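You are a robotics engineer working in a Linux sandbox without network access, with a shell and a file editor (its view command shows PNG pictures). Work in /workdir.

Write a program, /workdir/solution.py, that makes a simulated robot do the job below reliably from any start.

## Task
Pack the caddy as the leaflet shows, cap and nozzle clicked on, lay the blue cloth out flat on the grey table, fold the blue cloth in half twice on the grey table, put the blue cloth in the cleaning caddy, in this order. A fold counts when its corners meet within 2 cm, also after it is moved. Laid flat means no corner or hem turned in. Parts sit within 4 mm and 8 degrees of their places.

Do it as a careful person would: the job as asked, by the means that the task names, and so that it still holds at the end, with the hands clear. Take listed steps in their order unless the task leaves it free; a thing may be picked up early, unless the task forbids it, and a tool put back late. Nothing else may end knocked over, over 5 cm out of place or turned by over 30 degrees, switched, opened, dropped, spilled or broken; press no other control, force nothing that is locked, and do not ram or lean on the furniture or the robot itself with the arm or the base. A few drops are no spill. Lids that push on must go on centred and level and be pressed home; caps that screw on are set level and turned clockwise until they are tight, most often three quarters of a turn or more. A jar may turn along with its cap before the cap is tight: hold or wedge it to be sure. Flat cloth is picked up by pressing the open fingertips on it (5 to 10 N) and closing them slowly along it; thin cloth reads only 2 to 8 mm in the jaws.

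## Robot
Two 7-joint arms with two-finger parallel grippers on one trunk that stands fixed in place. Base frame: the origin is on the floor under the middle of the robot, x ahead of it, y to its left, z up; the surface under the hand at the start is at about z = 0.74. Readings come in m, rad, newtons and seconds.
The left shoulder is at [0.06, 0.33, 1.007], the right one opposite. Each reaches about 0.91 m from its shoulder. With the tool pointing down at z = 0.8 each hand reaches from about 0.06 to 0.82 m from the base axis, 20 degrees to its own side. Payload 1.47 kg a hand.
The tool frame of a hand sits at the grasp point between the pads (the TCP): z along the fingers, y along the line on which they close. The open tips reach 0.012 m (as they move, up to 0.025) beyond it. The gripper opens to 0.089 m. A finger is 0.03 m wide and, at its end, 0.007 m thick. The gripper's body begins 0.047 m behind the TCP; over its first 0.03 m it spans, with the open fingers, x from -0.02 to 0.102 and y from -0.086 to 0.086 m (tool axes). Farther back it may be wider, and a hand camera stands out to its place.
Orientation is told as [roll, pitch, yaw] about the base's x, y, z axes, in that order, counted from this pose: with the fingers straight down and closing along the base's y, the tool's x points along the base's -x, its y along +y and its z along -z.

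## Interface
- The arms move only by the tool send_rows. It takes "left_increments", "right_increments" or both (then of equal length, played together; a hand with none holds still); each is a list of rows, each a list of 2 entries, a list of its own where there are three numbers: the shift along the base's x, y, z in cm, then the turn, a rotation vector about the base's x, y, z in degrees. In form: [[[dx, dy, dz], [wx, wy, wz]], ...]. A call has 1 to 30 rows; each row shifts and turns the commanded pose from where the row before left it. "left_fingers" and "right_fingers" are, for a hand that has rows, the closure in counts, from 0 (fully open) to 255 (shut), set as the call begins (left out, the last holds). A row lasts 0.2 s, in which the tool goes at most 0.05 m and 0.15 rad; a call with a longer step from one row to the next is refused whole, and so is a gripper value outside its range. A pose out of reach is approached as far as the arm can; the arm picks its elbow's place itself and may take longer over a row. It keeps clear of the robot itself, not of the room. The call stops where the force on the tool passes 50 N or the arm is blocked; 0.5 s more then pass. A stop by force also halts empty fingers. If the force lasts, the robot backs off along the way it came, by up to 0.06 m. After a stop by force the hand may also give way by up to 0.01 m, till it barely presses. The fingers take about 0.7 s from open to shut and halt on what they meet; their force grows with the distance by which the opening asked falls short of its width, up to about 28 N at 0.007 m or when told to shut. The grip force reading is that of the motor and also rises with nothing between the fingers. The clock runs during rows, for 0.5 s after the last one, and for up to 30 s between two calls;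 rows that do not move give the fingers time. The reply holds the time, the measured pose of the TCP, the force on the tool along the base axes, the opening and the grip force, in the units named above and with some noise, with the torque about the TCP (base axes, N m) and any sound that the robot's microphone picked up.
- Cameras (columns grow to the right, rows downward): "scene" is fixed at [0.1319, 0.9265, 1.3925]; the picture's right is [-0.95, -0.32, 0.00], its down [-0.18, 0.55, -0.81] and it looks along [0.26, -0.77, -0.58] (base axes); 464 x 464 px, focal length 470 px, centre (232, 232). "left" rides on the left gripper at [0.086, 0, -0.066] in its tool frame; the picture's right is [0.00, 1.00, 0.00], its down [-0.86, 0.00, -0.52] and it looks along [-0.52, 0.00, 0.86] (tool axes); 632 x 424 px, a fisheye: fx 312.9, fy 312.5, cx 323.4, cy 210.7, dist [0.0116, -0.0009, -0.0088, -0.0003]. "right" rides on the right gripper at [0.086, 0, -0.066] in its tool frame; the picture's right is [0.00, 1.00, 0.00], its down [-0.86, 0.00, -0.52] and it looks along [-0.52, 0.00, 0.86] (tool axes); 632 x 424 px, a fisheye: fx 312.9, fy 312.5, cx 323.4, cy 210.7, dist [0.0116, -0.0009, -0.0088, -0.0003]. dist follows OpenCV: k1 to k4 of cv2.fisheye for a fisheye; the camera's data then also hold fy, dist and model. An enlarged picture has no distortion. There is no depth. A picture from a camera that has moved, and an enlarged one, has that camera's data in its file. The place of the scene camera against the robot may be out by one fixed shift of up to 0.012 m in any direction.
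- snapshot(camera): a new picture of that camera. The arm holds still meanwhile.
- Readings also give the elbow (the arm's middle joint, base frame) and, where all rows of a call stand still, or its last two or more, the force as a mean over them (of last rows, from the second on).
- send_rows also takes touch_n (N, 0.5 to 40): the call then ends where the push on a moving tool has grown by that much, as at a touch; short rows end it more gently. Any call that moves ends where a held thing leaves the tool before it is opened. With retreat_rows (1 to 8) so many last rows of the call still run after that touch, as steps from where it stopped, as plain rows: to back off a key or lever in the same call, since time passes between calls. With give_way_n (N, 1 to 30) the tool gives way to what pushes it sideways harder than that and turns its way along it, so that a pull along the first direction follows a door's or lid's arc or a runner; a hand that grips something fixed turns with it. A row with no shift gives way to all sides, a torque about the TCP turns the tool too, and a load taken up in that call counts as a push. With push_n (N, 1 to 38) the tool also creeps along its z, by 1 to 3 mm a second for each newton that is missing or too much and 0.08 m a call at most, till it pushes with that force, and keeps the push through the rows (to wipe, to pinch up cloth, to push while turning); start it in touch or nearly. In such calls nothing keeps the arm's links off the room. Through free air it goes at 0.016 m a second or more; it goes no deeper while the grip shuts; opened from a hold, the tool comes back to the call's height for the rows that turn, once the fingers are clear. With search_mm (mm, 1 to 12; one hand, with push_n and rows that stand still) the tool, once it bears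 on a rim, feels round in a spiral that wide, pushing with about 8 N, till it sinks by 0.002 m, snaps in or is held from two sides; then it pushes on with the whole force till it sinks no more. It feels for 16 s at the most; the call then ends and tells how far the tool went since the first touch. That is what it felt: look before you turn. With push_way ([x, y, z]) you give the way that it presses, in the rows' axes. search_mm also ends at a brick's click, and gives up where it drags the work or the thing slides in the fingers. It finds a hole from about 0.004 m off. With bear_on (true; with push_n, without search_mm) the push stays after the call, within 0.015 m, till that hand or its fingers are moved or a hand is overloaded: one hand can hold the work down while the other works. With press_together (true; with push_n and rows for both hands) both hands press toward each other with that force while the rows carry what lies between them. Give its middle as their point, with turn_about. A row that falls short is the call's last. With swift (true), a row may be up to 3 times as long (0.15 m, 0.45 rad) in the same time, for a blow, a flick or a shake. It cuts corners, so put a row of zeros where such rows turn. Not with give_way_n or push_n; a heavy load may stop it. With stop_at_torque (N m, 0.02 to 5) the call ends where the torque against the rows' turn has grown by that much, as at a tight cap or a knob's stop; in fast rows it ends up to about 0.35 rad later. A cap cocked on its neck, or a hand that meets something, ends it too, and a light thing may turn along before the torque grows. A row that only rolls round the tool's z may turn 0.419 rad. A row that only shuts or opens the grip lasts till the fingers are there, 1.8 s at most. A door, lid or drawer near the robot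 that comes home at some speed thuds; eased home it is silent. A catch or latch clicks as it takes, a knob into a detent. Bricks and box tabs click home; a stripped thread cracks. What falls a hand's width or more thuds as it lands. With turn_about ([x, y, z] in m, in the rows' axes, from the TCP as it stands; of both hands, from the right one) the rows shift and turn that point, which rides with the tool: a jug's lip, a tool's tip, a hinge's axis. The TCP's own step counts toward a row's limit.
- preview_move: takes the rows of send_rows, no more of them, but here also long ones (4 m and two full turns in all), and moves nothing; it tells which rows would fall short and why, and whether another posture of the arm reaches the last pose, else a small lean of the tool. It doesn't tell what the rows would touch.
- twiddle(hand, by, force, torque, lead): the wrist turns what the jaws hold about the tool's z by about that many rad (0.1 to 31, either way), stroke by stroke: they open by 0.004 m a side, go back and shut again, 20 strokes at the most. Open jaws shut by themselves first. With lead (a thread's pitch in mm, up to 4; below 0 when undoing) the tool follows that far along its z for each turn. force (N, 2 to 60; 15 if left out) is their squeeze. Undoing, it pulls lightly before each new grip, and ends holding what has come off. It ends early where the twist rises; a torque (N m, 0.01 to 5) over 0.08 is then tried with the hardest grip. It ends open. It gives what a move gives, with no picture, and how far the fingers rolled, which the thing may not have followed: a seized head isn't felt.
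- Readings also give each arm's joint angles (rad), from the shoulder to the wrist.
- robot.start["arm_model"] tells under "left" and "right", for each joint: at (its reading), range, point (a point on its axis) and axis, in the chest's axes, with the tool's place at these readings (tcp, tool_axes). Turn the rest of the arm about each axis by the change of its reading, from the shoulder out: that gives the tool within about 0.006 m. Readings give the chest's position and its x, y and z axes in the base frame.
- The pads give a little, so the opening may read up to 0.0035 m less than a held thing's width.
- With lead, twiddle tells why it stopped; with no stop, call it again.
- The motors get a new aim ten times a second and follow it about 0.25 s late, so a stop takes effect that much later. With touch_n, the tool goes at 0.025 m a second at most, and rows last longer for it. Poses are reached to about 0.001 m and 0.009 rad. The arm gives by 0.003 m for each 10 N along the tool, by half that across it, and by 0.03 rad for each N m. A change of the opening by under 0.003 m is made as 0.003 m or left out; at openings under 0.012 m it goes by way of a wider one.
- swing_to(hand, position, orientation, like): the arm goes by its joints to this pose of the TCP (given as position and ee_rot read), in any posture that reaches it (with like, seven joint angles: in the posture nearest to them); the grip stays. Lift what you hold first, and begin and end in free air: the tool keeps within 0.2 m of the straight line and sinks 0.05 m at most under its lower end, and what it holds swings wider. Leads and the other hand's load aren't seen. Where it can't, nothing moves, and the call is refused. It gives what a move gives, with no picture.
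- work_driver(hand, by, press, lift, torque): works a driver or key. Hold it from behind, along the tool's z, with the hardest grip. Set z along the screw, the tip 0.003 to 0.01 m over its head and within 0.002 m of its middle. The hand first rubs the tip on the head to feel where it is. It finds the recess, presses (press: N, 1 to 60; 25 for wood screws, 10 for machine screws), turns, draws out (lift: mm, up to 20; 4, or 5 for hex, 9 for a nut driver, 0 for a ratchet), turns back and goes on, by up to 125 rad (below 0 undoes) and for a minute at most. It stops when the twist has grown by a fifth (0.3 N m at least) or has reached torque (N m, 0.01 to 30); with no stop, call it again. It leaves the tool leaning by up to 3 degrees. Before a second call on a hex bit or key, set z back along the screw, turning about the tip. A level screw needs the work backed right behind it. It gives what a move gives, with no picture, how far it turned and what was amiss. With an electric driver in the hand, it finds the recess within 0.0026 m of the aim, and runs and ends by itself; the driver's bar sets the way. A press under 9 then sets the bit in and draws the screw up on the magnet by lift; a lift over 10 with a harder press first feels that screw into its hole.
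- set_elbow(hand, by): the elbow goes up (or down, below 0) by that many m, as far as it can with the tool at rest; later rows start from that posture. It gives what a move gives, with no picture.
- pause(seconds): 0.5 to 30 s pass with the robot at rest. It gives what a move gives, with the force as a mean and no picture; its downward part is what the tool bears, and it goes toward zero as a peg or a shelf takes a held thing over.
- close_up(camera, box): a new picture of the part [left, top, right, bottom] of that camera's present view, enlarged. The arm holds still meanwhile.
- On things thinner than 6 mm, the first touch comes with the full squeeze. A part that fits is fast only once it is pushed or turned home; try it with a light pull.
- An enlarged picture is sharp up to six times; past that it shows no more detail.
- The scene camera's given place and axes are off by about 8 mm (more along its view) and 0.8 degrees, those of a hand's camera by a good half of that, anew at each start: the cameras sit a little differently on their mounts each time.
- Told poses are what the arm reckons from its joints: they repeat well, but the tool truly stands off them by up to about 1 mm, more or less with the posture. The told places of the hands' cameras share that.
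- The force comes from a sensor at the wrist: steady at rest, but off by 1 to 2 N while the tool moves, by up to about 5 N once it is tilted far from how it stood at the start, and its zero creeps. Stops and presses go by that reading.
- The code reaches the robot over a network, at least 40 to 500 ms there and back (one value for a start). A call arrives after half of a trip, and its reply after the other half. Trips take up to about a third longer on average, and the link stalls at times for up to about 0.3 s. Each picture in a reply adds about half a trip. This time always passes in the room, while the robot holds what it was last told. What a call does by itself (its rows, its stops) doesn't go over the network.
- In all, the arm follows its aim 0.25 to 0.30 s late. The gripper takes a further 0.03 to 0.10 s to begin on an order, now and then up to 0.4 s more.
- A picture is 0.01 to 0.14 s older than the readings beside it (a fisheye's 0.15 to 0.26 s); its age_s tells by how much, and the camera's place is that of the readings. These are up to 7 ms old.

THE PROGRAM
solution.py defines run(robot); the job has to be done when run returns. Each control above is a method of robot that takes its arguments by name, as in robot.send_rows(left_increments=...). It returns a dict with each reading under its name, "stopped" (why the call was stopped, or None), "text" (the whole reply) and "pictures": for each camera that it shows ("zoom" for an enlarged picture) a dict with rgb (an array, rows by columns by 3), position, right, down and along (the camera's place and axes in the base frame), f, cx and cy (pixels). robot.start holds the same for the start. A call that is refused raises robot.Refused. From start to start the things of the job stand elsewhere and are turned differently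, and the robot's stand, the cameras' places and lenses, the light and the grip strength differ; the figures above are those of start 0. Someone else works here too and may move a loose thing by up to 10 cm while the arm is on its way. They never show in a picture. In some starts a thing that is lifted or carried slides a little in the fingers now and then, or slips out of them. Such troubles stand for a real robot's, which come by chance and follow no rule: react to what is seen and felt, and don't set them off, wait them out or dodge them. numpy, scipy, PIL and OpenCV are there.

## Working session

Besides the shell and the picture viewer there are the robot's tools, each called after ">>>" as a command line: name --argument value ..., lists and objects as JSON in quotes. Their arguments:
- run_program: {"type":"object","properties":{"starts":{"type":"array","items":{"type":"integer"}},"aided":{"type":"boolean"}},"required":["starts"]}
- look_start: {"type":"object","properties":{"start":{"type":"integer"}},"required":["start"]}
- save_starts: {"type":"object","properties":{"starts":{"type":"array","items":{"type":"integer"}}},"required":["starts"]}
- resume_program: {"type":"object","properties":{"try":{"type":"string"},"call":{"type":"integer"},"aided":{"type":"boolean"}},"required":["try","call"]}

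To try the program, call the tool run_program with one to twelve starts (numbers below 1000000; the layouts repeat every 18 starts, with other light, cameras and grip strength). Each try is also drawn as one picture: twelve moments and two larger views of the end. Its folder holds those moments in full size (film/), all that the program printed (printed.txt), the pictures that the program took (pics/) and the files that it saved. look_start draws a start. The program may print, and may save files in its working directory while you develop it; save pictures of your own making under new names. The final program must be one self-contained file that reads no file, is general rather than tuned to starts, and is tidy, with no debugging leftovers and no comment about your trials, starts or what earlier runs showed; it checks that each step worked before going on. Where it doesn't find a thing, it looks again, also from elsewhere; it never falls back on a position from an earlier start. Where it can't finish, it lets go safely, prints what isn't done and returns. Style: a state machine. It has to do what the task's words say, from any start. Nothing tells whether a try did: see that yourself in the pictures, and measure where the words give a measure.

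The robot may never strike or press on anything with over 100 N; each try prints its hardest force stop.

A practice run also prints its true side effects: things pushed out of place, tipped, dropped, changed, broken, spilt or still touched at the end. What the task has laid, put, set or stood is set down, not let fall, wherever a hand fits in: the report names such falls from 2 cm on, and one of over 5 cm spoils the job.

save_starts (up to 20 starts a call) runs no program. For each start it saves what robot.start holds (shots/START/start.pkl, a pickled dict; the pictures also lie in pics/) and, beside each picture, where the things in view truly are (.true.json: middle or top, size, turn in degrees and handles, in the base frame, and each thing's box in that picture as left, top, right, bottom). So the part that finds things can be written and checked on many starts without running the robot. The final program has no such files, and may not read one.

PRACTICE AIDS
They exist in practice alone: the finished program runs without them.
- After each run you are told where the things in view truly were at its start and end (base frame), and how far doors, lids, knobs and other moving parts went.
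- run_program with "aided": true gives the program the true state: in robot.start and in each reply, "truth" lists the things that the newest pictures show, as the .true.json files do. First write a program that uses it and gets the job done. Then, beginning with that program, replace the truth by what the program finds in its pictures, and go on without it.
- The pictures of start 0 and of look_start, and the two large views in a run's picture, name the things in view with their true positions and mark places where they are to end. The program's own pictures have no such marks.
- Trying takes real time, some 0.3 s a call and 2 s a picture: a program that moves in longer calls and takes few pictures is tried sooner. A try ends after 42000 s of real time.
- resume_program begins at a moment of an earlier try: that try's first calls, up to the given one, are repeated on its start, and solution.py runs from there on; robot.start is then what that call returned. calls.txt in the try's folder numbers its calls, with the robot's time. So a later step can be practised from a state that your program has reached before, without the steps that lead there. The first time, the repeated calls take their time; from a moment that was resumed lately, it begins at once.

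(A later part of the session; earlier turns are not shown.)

```bash
cd /workdir && sed -n 1,330p src/g_pack.py
```

```text
# ---------------------------------------------------------------- moving about

class GiveUp(Exception):
    """The job can't be finished; the message says why."""


def overhead(x, y, z=1.16, lean=31):
    """The pose that has the hand's camera over that point; at the usual lean it looks straight down."""
    R = tool_axes(0.0, np.radians(lean))
    return np.array([x, y, z]) - R @ [0.086, 0, -0.066], R


def is_low(R):
    """Whether a hand turned like that sees what is before it at a grazing angle."""
    return R[2, 2] > -0.62 or R[2, 0] < -0.3


LOAD_HEADROOM = 0.045
PARKED = {hand: (np.array([0.25, 0.64 * side, 1.02]), tool_axes(0.6 * side)) for hand, side in SIDE.items()}
LOOKOUTS = [(0.42, 0.33), (0.58, 0.2), (0.34, 0.0), (0.42, -0.4), (0.58, -0.15), (0.34, 0.47), (0.52, 0.5),
            (0.5, -0.58)]


class Worker:
    """What every stage of the job needs: safe travel, looking round, and a count of attempts."""

    def __init__(self, robot):
        self.body = Body(robot)
        self.cameras = Cameras(self.body)
        self.room = Room([arm.shoulder for arm in self.body.arms.values()])
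        self.attempts = Counter()

    def attempt(self, what, limit):
        self.attempts[what] += 1
        if self.attempts[what] > limit:
            raise GiveUp(f"could not {what}")
        return self.attempts[what]

    def go(self, routes, step=Body.STEP, gap=None, **options):
        gaps = None if gap is None else dict.fromkeys(routes, gap)
        return self.body.follow(self.body.through(routes, step), gaps, **options)

    def shift(self, hands, shifts, step=Body.STEP, gap=None, **options):
        """Moves the hands through places that are given from where each of them is."""
        routes = {hand: [(self.body.at(hand) + shift, None) for shift in shifts] for hand in hands}
        return self.go(routes, step, gap, **options)

    def off_shoulder(self, hand, places, turns):
        """Those places on a way, moved forward where the fingers or the camera would cut close by the other arm."""
        x, y, _ = (np.array([places, places + turns @ [0.1, 0, -0.06]]) - self.body.arms[other(hand)].shoulder).T
        apart, ramp = np.hypot(x, y), 0.03 * np.arange(len(places))[:, None]
        keep = np.minimum(np.minimum(apart[0] + ramp, apart[-1] + ramp[::-1]), 0.26)
        short = (np.sqrt(np.maximum(keep ** 2 - y ** 2, 0)) - x) * (apart < keep - 1e-6)
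        return places + short.max(1, initial=0)[:, None] * heading(0)

    def route(self, hand, p, R, obstacles, load):
        """Poses from here to there, raised wherever the hand would pass too close over something; a load gets more
        room, since it may swing down between the pads."""
        way = [self.body.pose(hand)] + self.body.way_round(hand, p, R, 12)
        places, turns = (np.array(column) for column in zip(*way))
        places = self.off_shoulder(hand, places, turns)
        points = np.concatenate(hand_shape(0.03, max(self.body.gap(hand), 0.03) if load is not None else FULL_GAP))
        points, headroom = (points, 0.02) if load is None else (np.r_[points, load], LOAD_HEADROOM)
        lifts = np.maximum(headroom - obstacles.clearance(places, turns, points, 0.02), 0)
        lifts = np.max([np.roll(np.pad(lifts, 1), by) for by in (-1, 0, 1)], axis=0)[1:-1]
        return list(zip(places + lifts[:, None] * UP, turns)) + [(p, R)]

    def change_posture(self, hand, p, R):
        """Lifts the hand well clear and swings the arm into its usual posture on the way to a pose."""
        def aloft(p, R):
            places = np.linspace(at_height(p, 1.02), [0.42, 0.25 * SIDE[hand], 1.02], 6)
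            arm = self.body.arms[hand]
            return places[np.minimum(arm.slack(arm.postures(places, np.array([R] * 6))), 0.25).argmax()], R

        here, turned = self.body.pose(hand)
        if here[2] < 1.0:
            rising = [(at_height(here, max(here[2], 0.93)), None), aloft(here, turned)]
            self.go({hand: rising})
        self.body.swing(hand, *aloft(p, R))

    def path_to(self, hand, p, R, obstacles, load):
        path = self.body.rows_along(hand, self.route(hand, p, R, obstacles, load)) + [(p, R)] * 2
        if self.body.keeps_posture(hand, path):
            return path
        self.change_posture(hand, p, R)
        return self.body.rows_along(hand, self.route(hand, p, R, obstacles, load)) + [(p, R)] * 2

    def travel(self, goals, load=None, but=(), gaps=None):
        """Takes hands to poses clear of everything known, and tells whether they got there. A hand that is held up by
        the robot itself is drawn out into the open, so that its next way starts free."""
        away = {hand: goal for hand, goal in goals.items() if not self.body.is_at(hand, *goal)}
        gaps = gaps or {}
        paths = {hand: [goals[hand]] * 2 for hand, gap in gaps.items() if abs(self.body.gap(hand) - gap) > 0.003}
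        if away:
            obstacles = Obstacles(self.room.heights(but))
            paths |= {hand: self.path_to(hand, *goal, obstacles, load) for hand, goal in away.items()}
        if paths and self.body.follow(paths, {hand: gap for hand, gap in gaps.items() if hand in paths})["stopped"]:
            return False
        for hand, goal in goals.items():
            if not self.body.is_at(hand, *goal, 0.005) and self.body.is_at(hand, *goal, 0.03):
                self.body.move(hand, *goal)
            elif list(paths) == [hand] and self.body.is_held_up() and self.body.at(hand)[2] > 0.88:
                self.shift([hand], [0.07 * heading(0)])
        return all(self.body.is_at(hand, *goal, 0.005) for hand, goal in goals.items())

    def park(self, hand):
        """Takes a hand out of the other's way."""
        for _ in range(3):
            if not self.body.is_at(hand, *PARKED[hand], 0.03):
                self.travel({hand: PARKED[hand]}, gaps={hand: FULL_GAP})
            if SIDE[hand] * self.body.at(hand)[1] > 0.5:
                return
        raise GiveUp(f"could not take the {hand} hand out of the other's way")

    def look_down_on(self, x, y):
        hand = "left" if y >= 0 else "right"
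        if SIDE[hand] * self.body.at(other(hand))[1] > -0.3 or abs(y) < 0.1:
            self.park(other(hand))
        self.travel({hand: overhead(x, y)}, gaps={hand: FULL_GAP})
        return self.cameras.look(hand)

    def see_slab(self, slab, view, hidden=False):
        """Finds the caddy or the board anew in a wide view; what is packed in the caddy moves with it."""
        rough = spot_slab(slab, view, self.room)
        laid = fit_slab(rough, view, self.room.hides(view) | hidden)
        if rough.score > 0.45 and laid.score > 0.55:
            self.room.lay(laid)
        return rough.score > 0.45 and laid.score > 0.55

    def confirm_slab(self, slab, view, hidden):
        """Tells whether a view shows the caddy or the board about where it was, and notes its exact place."""
        laid = fit_slab(self.room.slabs[slab], view, self.room.hides(view) | hidden)
        if laid.score > 0.55:
            self.room.lay(laid)
        return laid.score > 0.55

    def push_board(self, side, costs, distance):
        """Pushes against one of the board's long sides with the shut fingers of the left hand, at the best of those
        places along it."""
        board, arm, ways = self.room.slabs[BOARD], self.body.arms["left"], list(product(costs, (1, -1)))
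        p = np.array([at_height(board.place([side * 0.064, along, 0]), TABLE + 0.032) for along, _ in ways])
        R = np.array([tool_axes(board.yaw + flip * np.pi / 2) for _, flip in ways])
        clear = Obstacles(self.room.heights()).clearance(p, R, np.concatenate(hand_shape(0, 0)), 0.0025) > 0
        best = np.argmax(np.minimum(arm.slack(arm.postures(p, R)), 0.3) + clear - [costs[along] for along, _ in ways])
        p, R, push = p[best], R[best], -side * heading(board.yaw)
        self.park("right")
        if not self.travel({"left": (p + 0.035 * UP, R)}, gaps={"left": 0}):
            return
        if not self.body.move("left", p, R, step=0.005, touch_n=4)["stopped"]:
            self.body.move("left", p + distance * push, R, step=0.005, touch_n=15)
        self.go({"left": [(p, R), (p + 0.06 * UP, R)]})

    def see_parts(self, view):
        """Notes where the loose parts are, and gives all their sightings. A standing brush hardly shows from above,
        so the board's hole counts as a sighting of it, to be checked from close by like any other."""
        found = [matches[0] for matches in sightings(set(PARTS) - self.room.packed, view, self.room)]
        if BOARD in self.room.slabs and not self.attempts["carry the brush"]:
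            in_hole = at_height(self.room.slabs[BOARD].centre, HOLE_FLOOR + BRUSH.length / 2)
            found.append(Placed(BRUSH, in_hole, UP, 0.48))
        for placed in sorted(found, key=lambda placed: merit(placed) - self.room.doubt(placed)):
            if merit(placed) - self.room.doubt(placed) > 0.3:
                self.room.parts[placed.part] = placed
        return found


# ---------------------------------------------------------------- packing the caddy

STEM_PROBES = 0.0012 * np.array([(0, 0), (-2, 0), (2, 0), (-1, 1.7), (1, -1.7), (-1, -1.7), (1, 1.7), (-4, 0), (4, 0),
                                 (-6, 0), (6, 0), (-3, 1.7), (-3, -1.7), (3, 1.7), (3, -1.7), (-8, 0), (8, 0)])


class Packer(Worker):
    """The states that take the five parts to their places, in the leaflet's order."""

    def __init__(self, robot):
        super().__init__(robot)
        self.part = self.trip = self.held = self.last_seen = None
        self.failed, self.false_leads, self.clicked = [], [], False

    def look_round(self):
        """Learns how the cameras sit and finds the caddy, the board, the parts and the cloth."""
        self.travel({hand: overhead(0.57, 0.22 * side) for hand, side in SIDE.items()}, gaps=BOTH_OPEN)
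        far = {hand: self.cameras.calibrate(hand) for hand in HANDS}
        self.travel({"left": overhead(*LOOKOUTS[0]), "right": overhead(*LOOKOUTS[3])})
        near = {hand: self.cameras.look(hand) for hand in HANDS}
        for slab, hand in ((CADDY, "right"), (BOARD, "left")):
            any(self.see_slab(slab, view) for view in (near[hand], far[hand], far[other(hand)]))
        for view in (*near.values(), *far.values()):
            self.room.see_cloth(view)
        self.see_parts(far["left"])
        self.see_parts(near["left"])
        return self.next_part if CADDY in self.room.slabs else self.find_caddy

    def find_caddy(self):
        x, y = LOOKOUTS[(2 + self.attempt("find the caddy", 6)) % len(LOOKOUTS)]
        return self.next_part if self.see_slab(CADDY, self.look_down_on(x, y)) else self.find_caddy

    def next_part(self):
        part = next((part for part in PARTS if part not in self.room.packed), None)
        if part is not self.part:
            self.part, self.last_seen, self.failed, self.false_leads = part, self.room.parts.get(part), [], []
        if part is None:
            return self.after_packing
        return self.reach_for_part if part is SPRAY and part in self.room.parts else self.find_part

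    def note_place(self, placed):
        self.room.parts[self.part] = self.last_seen = placed

    def find_part(self):
        """Looks from above, first near where the part was last seen and then from elsewhere. A lead that has come to
        nothing counts for less, and for nearly nothing if it is far from there."""
        near = np.array(LOOKOUTS[0]) if self.last_seen is None else self.last_seen.centre[:2]
        self.attempt(f"find the {self.part.name}", 14)

        def astray(placed):
            return min(np.linalg.norm(placed.centre[:2] - near), 0.3)

        def promise(placed):
            misled = sum(np.linalg.norm((placed.centre - lead)[:2]) < 0.025 for lead in self.false_leads)
            return merit(placed) - (0.15 + astray(placed)) * misled

        for x, y in sorted(LOOKOUTS, key=lambda lookout: np.linalg.norm(lookout - near)):
            view = self.look_down_on(x, y)
            self.see_slab(BOARD if y > 0 else CADDY, view)
            self.room.see_cloth(view)
            leads = [placed for placed in self.see_parts(view) if placed.part is self.part and promise(placed) > 0.33]
            if leads:
                self.room.parts[self.part] = max(leads, key=lambda placed: promise(placed) - 1.3 * astray(placed))
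                return self.reach_for_part
        self.false_leads = []
        return self.find_part

    def see_seated(self, view):
        """The part at its place in the caddy, if that is what the picture shows."""
        self.confirm_slab(CADDY, view, seat_of(self.part, self.room).cover(view))
        seen = fit_outline(seat_of(self.part, self.room), view, np.eye(3) / 0.003, np.eye(3)[:2] / 0.02,
                           floor=CADDY_TOP + 0.003)
        return seen if seen.score > 0.4 and self.is_seated(seen) else None

    def see_part(self, hand, expected):
        """The exact place of the part, looked for where it should be and then in the whole view."""
        def promise(place):
            placed, rough_score = place
            return placed.score + 1.5 * rough_score - 2.5 * min(np.linalg.norm(placed.centre - expected.centre), 0.1)

        for points in (expected.rings(), None):
            view = self.cameras.look(hand, points, 0.025)
            if np.linalg.norm(expected.centre - seat_of(self.part, self.room).centre) < 0.045:
                seen = self.see_seated(view)
                if seen is not None:
                    return seen
            rivals = {self.part, CAP} if self.part is SPRAY else {self.part}
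            leads = [m for m in sightings(rivals, view, self.room, expected.centre) if m[0].part is self.part]
            leads = leads[:3] + [by_edges(expected, view, self.room)] * (points is not None)
            places = [(pin_down(matches, view, self.room), matches[0].score) for matches in leads if matches]
            best, _ = max(places, key=promise, default=(replace(expected, score=0.0), 0))
            if self.part is BRUSH:
                best = self.see_brush_askew(best, expected, view) or best
            if best.score > self.part.fair_fit:
                self.see_surroundings(view, best)
                return best if points is not None else replace(best, score=0.0)
        return None

    def see_brush_askew(self, best, expected, view):
        """The brush as it leans in the board's or the caddy's hole, unless the best fit has it upright in there."""
        for slab, own in ((BOARD, np.zeros(3)), (CADDY, [*HOLES[BRUSH][:2], 0])):
            laid = self.room.slabs.get(slab)
            near = laid is not None and np.linalg.norm((laid.place(own) - expected.centre)[:2]) < 0.04
            if near and self.confirm_slab(slab, view, best.cover(view)):
                hole = self.room.slabs[slab].place(own)
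                if best.score > BRUSH.fair_fit and best.tilt < 0.1 and np.linalg.norm((best.centre - hole)[:2]) < 0.005:
                    return None
                askew = askew_in(hole, BRUSH, view)
                return askew if askew.score > best.score - 0.03 and askew.tilt > 0.1 else None
        return None

    def see_surroundings(self, view, seen):
        """Sets right what a close view of a part shows of the board and of the other loose parts."""
        if BOARD in self.room.slabs:
            self.confirm_slab(BOARD, view, seen.cover(view))
        for part in set(self.room.parts) - self.room.packed - {seen.part}:
            if ruled_out(self.room.parts[part], view, seen):
                del self.room.parts[part]

    def plan(self):
        patience = 1 - min(self.attempts[f"move the {self.part.name} on"], 3) / 3
        return Planner(self.body, self.room, self.part, self.failed).plan(self.room.parts[self.part], patience)

    def reach_for_part(self):
        """Brings a hand before the part and has a close look; goes on when the plan still holds after it."""
        self.attempt(f"reach the {self.part.name}", 22)
        expected, trip = self.room.parts[self.part], self.plan()
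        if trip is None:
            hand = "left" if expected.centre[1] > 0 else "right"
            goal = self.viewpoint(hand, expected.centre)
        else:
            hand, goal = trip.hand, (stand_off(trip.pick.p, trip.pick.R), trip.pick.R)
        self.park(other(hand))
        if not self.travel({hand: goal}, gaps={hand: FULL_GAP}) and trip is not None:
            self.failed.append((hand, trip.pick.p, trip.pick.R))
            return self.reach_for_part
        seen = self.see_part(hand, expected)
        if seen is None:
            self.false_leads.append(expected.centre)
            self.failed += [(hand, trip.pick.p, trip.pick.R)] if trip else []
            return self.find_part
        self.note_place(seen)
        if seen.score:
            self.false_leads = [lead for lead in self.false_leads if np.linalg.norm((lead - seen.centre)[:2]) > 0.02]
        if self.is_seated(seen):
            return self.note_packed
        self.trip = self.plan()
        if self.trip is None:
            return self.make_room if seen.score else self.reach_for_part
        pick = self.trip.pick
        is_before = self.trip.hand == hand and self.body.is_at(hand, stand_off(pick.p, pick.R), pick.R, 0.035)
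        ready = seen.score and is_before
        return self.grasp_part if ready else self.reach_for_part

    def viewpoint(self, hand, point):
        """An easy pose from which the hand's camera has that point near the middle of its picture."""
        arm = self.body.arms[hand]
        R = np.array([tool_axes(azimuth, lean) for azimuth in np.arange(12) * np.pi / 6 for lean in (0.15, 0.5)])
        p = at_height(point, max(point[2], TABLE + 0.03)) - 0.12 * R[..., 2]
        q = arm.postures(p, R)
        effort = np.nan_to_num(np.abs(q - self.body.joints(hand)).sum(1))
        best = np.argmax(np.minimum(arm.slack(q), 0.4) - 0.02 * effort)
        return p[best], R[best]
```

```bash
cd /workdir && sed -n 266,300p src/h_fold.py; echo ------; sed -n 330,610p src/g_pack.py
```

```text
    def first_fold(self):
        """Lifts the cloth by a hem, and turns it so that the hands can later take an end of the strip side by side."""
        self.attempt("fold the cloth", 5)
        planner = self.planner()
        self.hem = planner.strip_place()
        out = planner.side_to_lift(self.quad, self.hem)
        self.skew = self.quad.skew(out)
        if not self.pinch_hem(self.quad.pinches(out)):
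            return self.check_flat
        self.hem.half = np.linalg.norm(self.body.at("left") - self.body.at("right")) / 2
        self.go(peeling({hand: self.body.pose(hand) for hand in HANDS}, self.quad.centre, self.hem), 0.035)
        return self.lay_half

    def lay_half(self):
        """Drags the lower hem over the table till its corners trail, lays half of the cloth down and looks where they
        lie; it is lifted again if one of them is turned in."""
        hem, tries = self.hem, self.attempt("lay half of the cloth down", 15)
        self.body.still(HANDS, 2)
        self.go(hem.routes(HALVING[1:]), 0.03)
        if not self.holds_cloth(HANDS):
            return self.put_cloth_down
        self.lower_corners, whole = {}, True
        for hand, side in SIDE.items():
            expected = Corner(hem.middle + side * CLOTH_SIDE / 2 * hem.line, np.array([-hem.out, -side * hem.line]))
            outline = self.outline(hand, expected.point, 0.09)
            seen = outline.square_corner(expected, 0.05)
            self.lower_corners[hand] = (seen or expected).point
            whole &= seen is not None and outline.distance_to(seen.point) < 0.013
        if whole or tries % 3 == 0:
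            return self.close_first_fold
        self.go(hem.routes([(-0.1, 0.95), (0.0, 1.1), HALVING[0]]), 0.035)
        return self.lay_half

    def put_cloth_down(self):
------
        return p[best], R[best]

    def make_room(self):
        """Pushes the board a little away from a part that lies too close to it for a finger."""
        placed, board = self.room.parts[self.part], self.room.slabs.get(BOARD)
        self.attempt(f"get at the {self.part.name}", 3)
        beside = board is not None and (np.abs(board.own(placed.centre)[:2]) < BOARD.outline[2, :2] + 0.05).all()
        if not beside or placed.centre[2] - placed.part.rise(placed.axis) > TABLE + 0.006:
            return self.find_part
        x, y, _ = board.own(placed.centre)
        places = [y + way * (placed.part.length / 2 + apart) for way, apart in product((-1, 1), (0.025, 0.05))]
        self.push_board(np.sign(x), {along: abs(along - y) + 5 * along ** 2 for along in places}, 0.034)
        return self.find_part

    def is_seated(self, placed):
        seat = seat_of(placed.part, self.room)
        return np.linalg.norm(placed.centre - seat.centre) < 0.005 and angle(placed.axis, seat.axis) < 0.12

    def holds_part(self):
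        width = self.trip.grip.width(self.part)
        return 0.7 * width < self.body.gap(self.trip.hand) < width + 0.003

    def grasp_part(self):
        hand, pick, placed = self.trip.hand, self.trip.pick, self.room.parts[self.part]
        self.attempt(f"pick up the {self.part.name}", 9)
        before = pick.p - 0.03 * pick.R[:, 2]
        self.go({hand: [(stand_off(pick.p, pick.R), pick.R), (before, None)]}, 0.015, pick.opening)
        self.body.move(hand, pick.p, pick.R, step=0.005, touch_n=4)
        if self.body.is_at(hand, pick.p, pick.R, 0.0025):
            self.body.still([hand], 1, {hand: 0})
            if self.holds_part():
                p, R = self.body.pose(hand)
                self.held = Placed(self.part, (placed.centre - p) @ R * [1, 0, 1], unit(placed.axis @ R * [1, 0, 1]))
                return self.carry_part
        self.failed.append((hand, pick.p, pick.R))
        self.let_go(hand, pick.opening)
        return self.reach_for_part

    def let_go(self, hand, opening):
        p, R = self.body.pose(hand)
        self.body.still([hand], 1, {hand: opening})
        self.go({hand: [(p - 0.03 * R[:, 2], R), (stand_off(p, R, 0.01), R)]}, 0.015)

    def in_hand(self):
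        p, R = self.body.pose(self.trip.hand)
        return Placed(self.part, p + R @ self.held.centre, R @ self.held.axis)

    def pose_for(self, target, R):
        """The tool pose, turned as little as may be from R, that has the held part at the target."""
        axis = R @ self.held.axis
        R = turn(unit(np.cross(axis, target.axis)) * angle(axis, target.axis)) @ R
        return target.centre - R @ self.held.centre, R

    def carry_to(self, p, R):
        return self.travel({self.trip.hand: (p, R)}, self.held.rings(8).reshape(-1, 3), but=(self.part,))

    def carry_part(self):
        """Takes the part before its seat or over its stopover; a low hand first has a look at the seat from above."""
        trip, hand = self.trip, self.trip.hand
        self.attempt(f"carry the {self.part.name}", 14)
        if trip.final and is_low(trip.place.R):
            camera_side = azimuth_of(np.cross(UP, trip.place.R[:, 1]))
            R = np.array([tool_axes(camera_side, lean) for lean in (0.35, 0.1, -0.15, -0.35)])
            mouth, arm = trip.target.at(ENTRY[self.part]), self.body.arms[hand]
            p = mouth - R @ [0.05, 0, 0.12]
            steepest = np.minimum(arm.slack(arm.postures(p, R)), 0.08).argmax()
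            arrived = self.carry_to(p[steepest], R[steepest])
            if arrived and self.holds_part() and not self.see_seat(self.cameras.look(hand, mouth, 0.075)):
                return self.find_seat
        target = seat_of(self.part, self.room) if trip.final else trip.target
        p, R = self.pose_for(target, trip.place.R)
        goal = stand_off(p, R, ENTRY[self.part] + 0.02) if trip.final else p + LOAD_HEADROOM * UP
        arrived = self.holds_part() and self.carry_to(goal, R)
        if not self.holds_part():
            return self.part_dropped
        if not arrived:
            self.failed.append((hand, trip.place.p, trip.place.R))
            return self.replan_carry(well_held=not self.body.has_bumped(hand))
        return self.aim_part if trip.final else self.set_part_down

    def replan_carry(self, well_held=True):
        """Finds another end for the trip; a part that is badly held or won't go in is put down, to be taken afresh."""
        to_seat = well_held and self.attempts[f"seat the {self.part.name}"] % 3 != 2 and self.base_is_packed()
        trip = Planner(self.body, self.room, self.part, self.failed).onward(self.trip, to_seat)
        if trip is None:
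            raise GiveUp(f"found nowhere to put the {self.part.name}")
        self.trip = trip
        return self.carry_part

    def base_is_packed(self):
        return self.part not in BASES or BASES[self.part][0] in self.room.packed

    def part_dropped(self):
        below = at_height(self.in_hand().centre, TABLE + self.part.radius)
        self.note_place(Placed(self.part, below, heading(0)))
        self.false_leads, self.held = [], None
        return self.find_part

    def feel_down(self, hand, p, R):
        """Lowers the hand towards a pose till it meets something, and tells how far above the pose that was."""
        self.body.move(hand, p - 0.002 * UP, R, step=0.003, touch_n=3)
        return self.body.at(hand)[2] - p[2]

    def press(self, hand, force, rows, **options):
        """Bears down with that force, and notes the click of a part that goes home."""
        reply = self.body.still([hand], rows, push_n=force, push_way=[0, 0, -1], **options)
        self.clicked |= any(sound in reply["text"] for sound in ("snap", "click"))

    def set_part_down(self):
        hand, target = self.trip.hand, self.trip.target
        self.attempts[f"move the {self.part.name} on"] += 1
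        p, R = self.pose_for(target, self.trip.place.R)
        landed = self.body.move(hand, p + 0.012 * UP, R, step=0.005, touch_n=7)["stopped"]
        if not landed and self.feel_down(hand, p, R) < -0.0015:
            self.press(hand, 2, 2)
        self.release()
        return self.reach_for_part if self.base_is_packed() else self.next_part

    def release(self):
        self.note_place(self.in_hand())
        self.held = None
        self.let_go(self.trip.hand, self.trip.place.opening)

    def see_held(self, view):
        """Finds how the part sits in the fingers by now: it can only have slid and turned along the pads."""
        seen = fit_held(self.in_hand(), view)
        if seen.score > 0.45:
            p, R = view.tool
            self.held = Placed(self.part, (seen.centre - p) @ R * [1, 0, 1], seen.axis @ R)
        return seen

    def see_seat(self, view):
        """Finds the caddy, or the bottle that takes the part, where it was expected."""
        in_place = self.confirm_slab(CADDY, view, self.in_hand().cover(view))
        if self.part not in BASES:
            return in_place
        base = fit_outline(self.room.parts[BASES[self.part][0]], view, UP[None] / 0.0005, np.eye(3)[:2] / 0.01,
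                           floor=CADDY_TOP + 0.003, hidden=self.in_hand().cover(view))
        if base.score > 0.5:
            self.room.parts[base.part] = base
        return base.score > 0.5 or in_place and shows_shoulder(base, view)

    def aim_part(self):
        """Looks at the part in the hand and at its seat, which may have been moved meanwhile."""
        hand, seat = self.trip.hand, seat_of(self.part, self.room)
        view = self.cameras.look(hand, np.concatenate([seat.rings(), self.in_hand().rings()]), 0.035)
        if self.see_held(view).score < 0.3 and self.part is CAP and wrong_way_round(self.in_hand(), view):
            return self.replan_carry(well_held=False)
        return self.seat_part if is_low(view.tool[1]) or self.see_seat(view) else self.find_seat

    def find_seat(self):
        """Looks for the caddy from high up, past the held part; a bottle that has left it is no longer packed."""
        hand, tries = self.trip.hand, self.attempt(f"see where the {self.part.name} goes", 6)
        x, y = self.room.slabs[CADDY].centre[:2] + [-0.09, 0.07 * SIDE[hand] * (1 - tries % 2)]
        self.carry_to(*overhead(x, y, 1.2))
        view = self.cameras.look(hand)
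        base, hidden = BASES[self.part][0] if self.part in BASES else None, self.in_hand().cover(view)
        found = self.see_slab(CADDY, view, hidden) or self.confirm_slab(CADDY, view, hidden)
        if found and base and not shows_shoulder(self.room.parts[base], view):
            self.room.packed.discard(base)
        return self.replan_carry if self.holds_part() else self.part_dropped

    def seat_part(self):
        """Feels the part into its place, searching round where it lands on the rim, and presses a push fit home."""
        hand, seat, entry = self.trip.hand, seat_of(self.part, self.room), ENTRY[self.part]
        tries, pushed_on = self.attempt(f"seat the {self.part.name}", 7), self.part in BASES
        p, R = self.pose_for(seat, self.trip.place.R)
        above = p + (entry + 0.008) * UP
        self.go({hand: [(above + 0.008 * UP, R), (above, None), (above, None)]}, 0.02)
        if not self.holds_part():
            return self.part_dropped

        def on_rim():
            return not self.clicked and self.body.at(hand)[2] - p[2] > 0.7 * entry

        self.clicked = False
        if self.part is NOZZLE:
            met = self.find_stem(hand, p, R)
        else:
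            met = self.feel_down(hand, p, R) > -0.0012 or not pushed_on
        if met and self.part is NOZZLE:
            self.push_home(hand)
        if met and (on_rim() or self.part is NOZZLE and not self.clicked):
            self.press(hand, 36 if pushed_on else 8, 3, search_mm=5)
        if met and pushed_on:
            self.push_home(hand)
        elif met and self.body.at(hand)[2] - p[2] > 0.0015:
            self.press(hand, 5, 2)
        if not met or on_rim():
            self.body.move(hand, above + 0.015 * UP, R, step=0.01)
            self.failed += [(hand, self.trip.place.p, self.trip.place.R)] * (tries > 1)
            return self.find_seat
        self.release()
        return self.check_seat

    def find_stem(self, hand, p, R):
        """Touches down round the aim till the nozzle sinks deeper at some places than at others, and leaves it at the
        middle of those: only there is its mouth over the stem. Pushed anywhere else, it would tip in the fingers."""
        def touch(place):
            z = p[2] + max(ENTRY[NOZZLE], *heights) + 0.004
            self.go({hand: [(at_height(self.body.at(hand), z), R), (at_height(place, z), R)]})
            return self.feel_down(hand, place, R)

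        forward = unit(at_height(R[:, 2] + 0.1 * R[:, 0], 0))
        todo = list(p + STEM_PROBES @ [forward, np.cross(UP, forward)])
        places, heights = [], []
        while todo and np.ptp(heights or 0) < 0.0012:
            place = todo.pop(0)
            height = touch(place) if heights else self.feel_down(hand, place, R)
            if height > 0.004:
                places, heights = places + [place], heights + [height]
            elif heights:
                todo = [other_place for other_place in todo if np.linalg.norm(other_place - place) > 0.007]
            else:
                return False
        deep = np.array(places)[np.array(heights) <= max(min(heights), max(heights) - 0.0009)]
        return np.allclose(deep, place) or touch(deep.mean(0)) > 0.004

    def push_home(self, hand):
        """Pushes hard unless the part has clicked already, and takes the load off again."""
        if not self.clicked:
            self.press(hand, 37, 6)
        if self.body.force(hand)[2] > 5:
            self.press(hand, 2, 2)

    def check_seat(self):
        """Looks whether the part is in its place; for a push fit it is the click that counts."""
        hand, seat = self.trip.hand, seat_of(self.part, self.room)
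        self.body.still([hand], 1, {hand: FULL_GAP})
        seen = self.see_seated(self.cameras.look(hand, seat.rings(), 0.04))
        if seen is None and self.part not in BASES:
            return self.reach_for_part
        self.room.parts[self.part] = seen or seat_of(self.part, self.room)
        return self.note_packed

    def note_packed(self):
        if self.part in BASES and not self.clicked:
            return self.press_home
        self.room.packed.add(self.part)
        self.clicked = False
        return self.next_part

    def press_home(self):
        """Sets a part that hasn't clicked yet upright between the pads, from two sides, and presses on its top."""
        hand, seat, arm = "right", seat_of(self.part, self.room), self.body.arms["right"]
        self.attempt(f"click the {self.part.name} on", 4)
        R = np.array([tool_axes(azimuth) for azimuth in np.arange(12) * np.pi / 6])
        width = 2 * self.part.radius
        p = seat.at(0.006) + tip_length(width) * UP
        slack = arm.slack(arm.postures(np.array([p] * 12), R))
        best = np.argmax(np.min([np.roll(slack, by) for by in range(4)], axis=0))
        self.park("left")
        self.body.move(hand, self.body.at(hand) + 0.02 * UP)
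        if not self.travel({hand: (p + 0.06 * UP, R[best])}, gaps={hand: FULL_GAP}):
            return self.reach_for_part
        for turned, last in ((R[best], False), (R[best - 3], True)):
            self.body.move(hand, p + 0.06 * UP, turned)
            if not self.body.move(hand, p + 0.004 * UP, turned, step=0.005, touch_n=4)["stopped"]:
                self.body.still([hand], 1, {hand: 0})
            is_there = abs(self.body.gap(hand) - width) < 0.004
            if is_there and last:
                self.press(hand, 18, 3)
                self.press(hand, 2, 2)
            self.let_go(hand, FULL_GAP)
            if not is_there:
                return self.find_base
        p = seat.at(self.part.length) + tip_length(0) * UP + 0.0035 * turned[:, 1] * (self.part is NOZZLE)
        self.body.move(hand, p + 0.025 * UP, gap=0, step=0.002)
        if self.feel_down(hand, p - 0.003 * UP, turned) > 0:
            self.push_home(hand)
            self.clicked |= abs(self.body.at(hand)[2] - p[2]) < 0.0015
        self.body.move(hand, p + 0.04 * UP, turned, step=0.02)
        self.trip = replace(self.trip, hand=hand)
        return self.check_seat

    def find_base(self):
        """The fingers didn't find the part on its bottle: either the caddy has been moved, or the part has come off."""
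        before = seat_of(self.part, self.room).centre
        self.see_slab(CADDY, self.look_down_on(*before[:2]))
        moved = np.linalg.norm(seat_of(self.part, self.room).centre - before) > 0.005
        return self.press_home if moved else self.find_part
```

```bash
cd /workdir && ls runs | tail -14; ls runs/069_start210 runs/069_start210/pics | head -60; cat runs/069_start210/printed.txt | tail -5; cat t/vu.py; cat t/ld.py; cat t/mock.py
```

```text
068_start200
068_start201
069_start202
069_start203
069_start204
069_start205
069_start206
069_start207
069_start208
069_start209
069_start210
069_start211
069_start212
069_start213
runs/069_start210:
calls.txt
film
film.png
pics
printed.txt
solution.py

runs/069_start210/pics:
000_left.json
000_left.png
000_right.json
000_right.png
000_scene.json
000_scene.png
003_left.json
003_left.png
004_zoom.json
004_zoom.png
005_zoom.json
005_zoom.png
008_left.json
008_left.png
009_right.json
009_right.png
010_zoom.json
010_zoom.png
012_zoom.json
012_zoom.png
015_right.json
015_right.png
018_left.json
018_left.png
019_right.json
019_right.png
023_zoom.json
023_zoom.png
031_zoom.json
031_zoom.png
034_zoom.json
034_zoom.png
041_zoom.json
041_zoom.png
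044_left.json
044_left.png
047_zoom.json
047_zoom.png
057_right.json
057_right.png
060_zoom.json
060_zoom.png
062_right.json
062_right.png
065_zoom.json
065_zoom.png
067_right.json
067_right.png
070_zoom.json
070_zoom.png
072_right.json
Stopped: could not get at the brush. Not done: pack the caddy; lay the cloth out flat; fold the cloth once; fold the cloth twice; put the cloth in the caddy.
# vu.py cols size RUN_startN:call,call | RUN_startN:-k (last k)   (unaided runs; pictures matched to calls.txt)
import cv2,glob,numpy as np,os,sys
def pictures(run):
    calls=[int(l.split()[0]) for l in open(f'/workdir/runs/{run}/calls.txt') if l.split()[-1] in('snapshot','close_up')]
    fs=[f for f in sorted(glob.glob(f'/workdir/runs/{run}/pics/*.png'),key=lambda f:int(os.path.basename(f).split('_')[0])) if not os.path.basename(f).startswith('000_')]
    return dict(zip(calls,fs))
if __name__=='__main__':
    cols,S=int(sys.argv[1]),int(sys.argv[2]); ims=[]
    for a in sys.argv[3:]:
        run,ns=a.split(':'); P=pictures(run)
        ns=sorted(P)[int(ns):] if ns[0]=='-' else [n for n in sorted(P) if int(ns.split('-')[0])<=n<=int(ns.split('-')[1])] if '-' in ns else map(int,ns.split(','))
        for n in ns:
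            im=cv2.imread(P[n]); k=S/max(im.shape[:2]); im=cv2.resize(im,None,fx=k,fy=k,interpolation=cv2.INTER_AREA); im=cv2.copyMakeBorder(im,0,S-im.shape[0],0,S-im.shape[1],0)
            t=run[4:].replace('start','')+':%d'%n; cv2.putText(im,t,(3,14),0,.5,(0,0,0),3); cv2.putText(im,t,(3,14),0,.5,(255,255,255)); ims.append(im)
    ims+=[0*ims[0]]*(-len(ims)%cols); cv2.imwrite('/workdir/v/a.png',np.vstack([np.hstack(ims[i:i+cols]) for i in range(0,len(ims),cols)]))
import sys,glob,json,pickle,os,time
for _f in sorted(glob.glob('/workdir/src/[a-f]_*.py')):
    if 'old' not in _f: exec(compile(open(_f).read(),_f,'exec'))
np.set_printoptions(precision=4,suppress=True,linewidth=200)
def shots(run):
    calls=[]; last=None
    for c in pickle.load(open(f'/workdir/runs/{run}/calls.pkl','rb')):
        if 'left_position' in c[3]: last=c[3]
        if c[1] in('snapshot','close_up'): calls.append((c[0],c[1],c[2],{**(last or {}),**c[3]}))
    files=[f for f in sorted(glob.glob(f'/workdir/runs/{run}/pics/*.png'),key=lambda f:int(os.path.basename(f).split('_')[0])) if not os.path.basename(f).startswith('000_')]
    out=[]
    for c,f in zip(calls,files):
        d=json.load(open(f[:-4]+'.json')); d['rgb']=cv2.imread(f)[:,:,::-1].copy(); h=c[2]['camera']; r=c[3]
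        pose=None if h=='scene' else (np.array(r[h+'_position']),Rotation.from_euler('xyz',r[h+'_ee_rot']).as_matrix()@TOOL_DOWN)
        out.append(dict(pic=d,hand=h,pose=pose,file=f,reading=r,n=c[0],args=c[2]))
    return out
def sample(img,px):
    px=np.asarray(px,np.float32); sh=px.shape[:-1]; p=px.reshape(-1,sh[-1],2)
    return cv2.remap(img,p[...,0],p[...,1],cv2.INTER_LINEAR,borderMode=cv2.BORDER_REPLICATE).reshape(sh+img.shape[2:])
CAM=np.array([.0864,0,-.066])
def corrected(s,m):
    v=View(s['pic']); R=s['pose'][1]; v.origin=v.origin+R@m[:3]; v.axes=v.axes@turn(R@m[3:6]).T
    if len(m)>6: v.focal=v.focal*(1+m[6])
    return v

def calibrated(run,cache={}):
    S=shots(run); out={}
    for h in HANDS:
        own=[s for s in S if s['hand']==h]; grey=table_grey(View(own[0]['pic']))
        m0=rough_mount(View(own[0]['pic'],own[0]['pose'],grey=grey)); m,met=fine_mount([s['pic'] for s in own[3:5]],own[3]['pose'],m0,grey); out[h]=(m0,m,met,grey)
        for s in own: s['view']=View(s['pic'],s['pose'],m,grey)
    return S,out
NAMES=['screen spray','air blower','spray cap','blower nozzle','keyboard brush']
def partviews(S):
    out={n:[] for n in NAMES}; k=-1
    for s in S[10:]:
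        if s['hand']=='right': k+=1
        else: out[NAMES[k]].append(s)
    return out
def load20(st):
    f=f'/workdir/t/c{st}.pkl'; S=shots(f'020_start{st}')
    if not os.path.exists(f): pickle.dump(calibrated(f'020_start{st}')[1],open(f,'wb'))
    o=pickle.load(open(f,'rb'))
    for s in S: s['view']=View(s['pic'],s['pose'],o[s['hand']][1],o[s['hand']][3])
    return S,pickle.load(open(f'/workdir/runs/020_start{st}/T.pkl','rb'))
PN=dict(zip(NAMES,(SPRAY,BLOWER,CAP,NOZZLE,BRUSH)))
def overlay(v,p,size=500,margin=25):
    im=np.uint8(np.clip(v.rgb*140,0,255))[:,:,::-1].copy(); P,N=p.outline(v); off,fall=edge_offsets(v,p.part.edge_image(v,p.cover(v)),P,N,.0015)
    px=v.pixels(P); a=v.pixels(p.rings()).reshape(-1,2); lo,hi=a.min(0)-margin,a.max(0)+margin; w=(hi-lo).max(); lo=(lo+hi)/2-w/2; k=size/w
    im=cv2.warpAffine(im,np.float32([[k,0,-lo[0]*k],[0,k,-lo[1]*k]]),(size,size))
    for q,o,f in zip(px,off,fall): cv2.circle(im,tuple(np.int32((q-lo)*k+.5)),1,(255,255,255) if abs(o)<.0003 and f>.05 else (255,0,255) if f>.05 else (255,128,0),-1)
    return im
def tile(ims,cols,f='/workdir/v/a.png'):
    ims=ims+[0*ims[0]]*(-len(ims)%cols); cv2.imwrite(f,np.vstack([np.hstack(ims[i:i+cols]) for i in range(0,len(ims),cols)]))
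def views(run):
    """call number -> (View, truth dict)"""
    V=pickle.load(open(f'/workdir/runs/{run}/views.pkl','rb')); S={s['n']:s for s in shots(run)}; out={}
    for n,h,tool,gap,m,g,T in V:
        v=View(S[n]['pic'],tool,m,g,gap); v.file=S[n]['file']; v.hand=h; out[n]=(v,{t['name']:t for t in (T or []) if 'centre' in t})
    return out
def plain(v,size=400):
    im=np.uint8(np.clip(v.rgb*140,0,255))[:,:,::-1].copy(); k=size/max(im.shape[:2]); im=cv2.resize(im,None,fx=k,fy=k,interpolation=cv2.INTER_AREA)
    return cv2.copyMakeBorder(im,0,size-im.shape[0],0,size-im.shape[1],cv2.BORDER_CONSTANT)
def label(im,t): cv2.putText(im,str(t),(3,14),0,.5,(0,0,0),3); cv2.putText(im,str(t),(3,14),0,.5,(255,255,255),1); return im
def uviews(run,only=None):
    """unaided run: call -> View without mount correction or tool pose"""
    calls=[int(l.split()[0]) for l in open(f'/workdir/runs/{run}/calls.txt') if l.split()[-1] in('snapshot','close_up')]
    fs=[f for f in sorted(glob.glob(f'/workdir/runs/{run}/pics/*.png'),key=lambda f:int(os.path.basename(f).split('_')[0])) if not os.path.basename(f).startswith('000_')]
    def pic(f):
        d=json.load(open(f[:-4]+'.json')); d['rgb']=cv2.imread(f)[:,:,::-1].copy(); return d
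    greys={h:table_grey(View(pic([f for f in fs if h in f][0]))) for h in HANDS}; out={}
    for n,f in zip(calls,fs):
        if only is not None and n not in only: continue
        d=pic(f); h=d.get('camera') or d.get('of') or ('left' if 'left' in f else 'right')
        out[n]=View(d,grey=greys[h if h in greys else 'right']); out[n].meta={k:v for k,v in d.items() if k!='rgb'}
    return out
__name__='x'; exec(open('/workdir/t/free.py').read())
for f in ('g_pack','h_fold','i_run'): exec(compile(open('/workdir/src/%s.py'%f).read(),f,'exec'))
import copy,traceback
class Fake:
    class Refused(Exception): pass
    def __init__(s,n): s.start=pickle.load(open(f'/workdir/shots/{n}/start.pkl','rb')); s.r={k:v for k,v in s.start.items() if k!='pictures'}; s.arms={h:Arm(s.start,h) for h in HANDS}; s.hold=.003
    def set(s,h,p,R):
        s.r[h+'_position']=list(p); s.r[h+'_ee_rot']=list(Rotation.from_matrix(R@TOOL_DOWN).as_euler('xyz')); q=s.arms[h].posture(p,R)
        if not np.isnan(q[0]): s.r[h+'_joint angles']=list(q)
    def send_rows(s,**k):
        s.r=dict(s.r)
        for h in HANDS:
            if h+'_increments' not in k: continue
            p=np.array(s.r[h+'_position']); R=Rotation.from_euler('xyz',s.r[h+'_ee_rot']).as_matrix()@TOOL_DOWN
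            for d,w in k[h+'_increments']:
                assert np.linalg.norm(d)<=5.001 and np.linalg.norm(w)<=8.6,(d,w); p=p+np.array(d)/100; R=turn(np.radians(w))@R
            s.set(h,p,R)
            if h+'_fingers' in k: s.r[h+'_finger_gap']=max(FULL_GAP*(1-k[h+'_fingers']/255),s.hold)
        return {**s.r,'stopped':None,'text':''}
    def swing_to(s,hand,position,orientation,like): s.r=dict(s.r); s.set(hand,np.array(position),Rotation.from_euler('xyz',orientation).as_matrix()@TOOL_DOWN); return {**s.r,'stopped':None,'text':''}
    def snapshot(s,camera): return {'pictures':{camera:s.start['pictures'][camera]},'stopped':None,'text':''}
    def close_up(s,camera,box): return {'pictures':{'zoom':s.start['pictures'][camera]},'stopped':None,'text':''}
def job(n):
    f=Fake(n); j=Folder(f); j.room=room_of(n)
    for h in HANDS:
        pic=f.start['pictures'][h]; j.cameras.mounts[h]=np.zeros(6); j.cameras.greys[h]=table_grey(View(pic)); j.cameras.lenses[h]=View(pic,j.body.pose(h),np.zeros(6),j.cameras.greys[h])
    return j
def go(j,f,*a):
    t=time.time()
    try: r=f(*a); print(f.__name__,'->',getattr(r,'__name__',r),'%.1fs'%(time.time()-t),end=' | '); return r
    except GiveUp as e: print(f.__name__,'GiveUp',e)
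    except Exception: traceback.print_exc()
if sys.argv[0].endswith('mock.py'):
  for n in (0,1,8):
    j=job(n); O={h:Outline(j.cameras.lenses['left']) for h in HANDS}; j.after_packing()
    s=go(j,j.choose_hem,j.planner(),O)
    if j.hem:
        j.pinches={'right':j.pinches.get('right') or j.pinches['left']}; j.see_pinch=lambda *a:True; go(j,j.draw_clear); go(j,j.hang_cloth); go(j,j.draw_out)
    go(j,j.widen_gap); j.part=NOZZLE; j.room.parts[NOZZLE]=Placed(NOZZLE,at_height(j.room.slabs[BOARD].place([.05,0,0]),TABLE+NOZZLE.radius),heading(j.room.slabs[BOARD].yaw+np.pi/2)); go(j,j.make_room)
    j.body.move('right',*under_edge(.207,-.02,.745,38,.006),gap=0); go(j,j.hoist_folded); go(j,j.stow_folded); go(j,j.check_stowed); go(j,j.put_cloth_down); go(j,j.let_everything_go); print()
```

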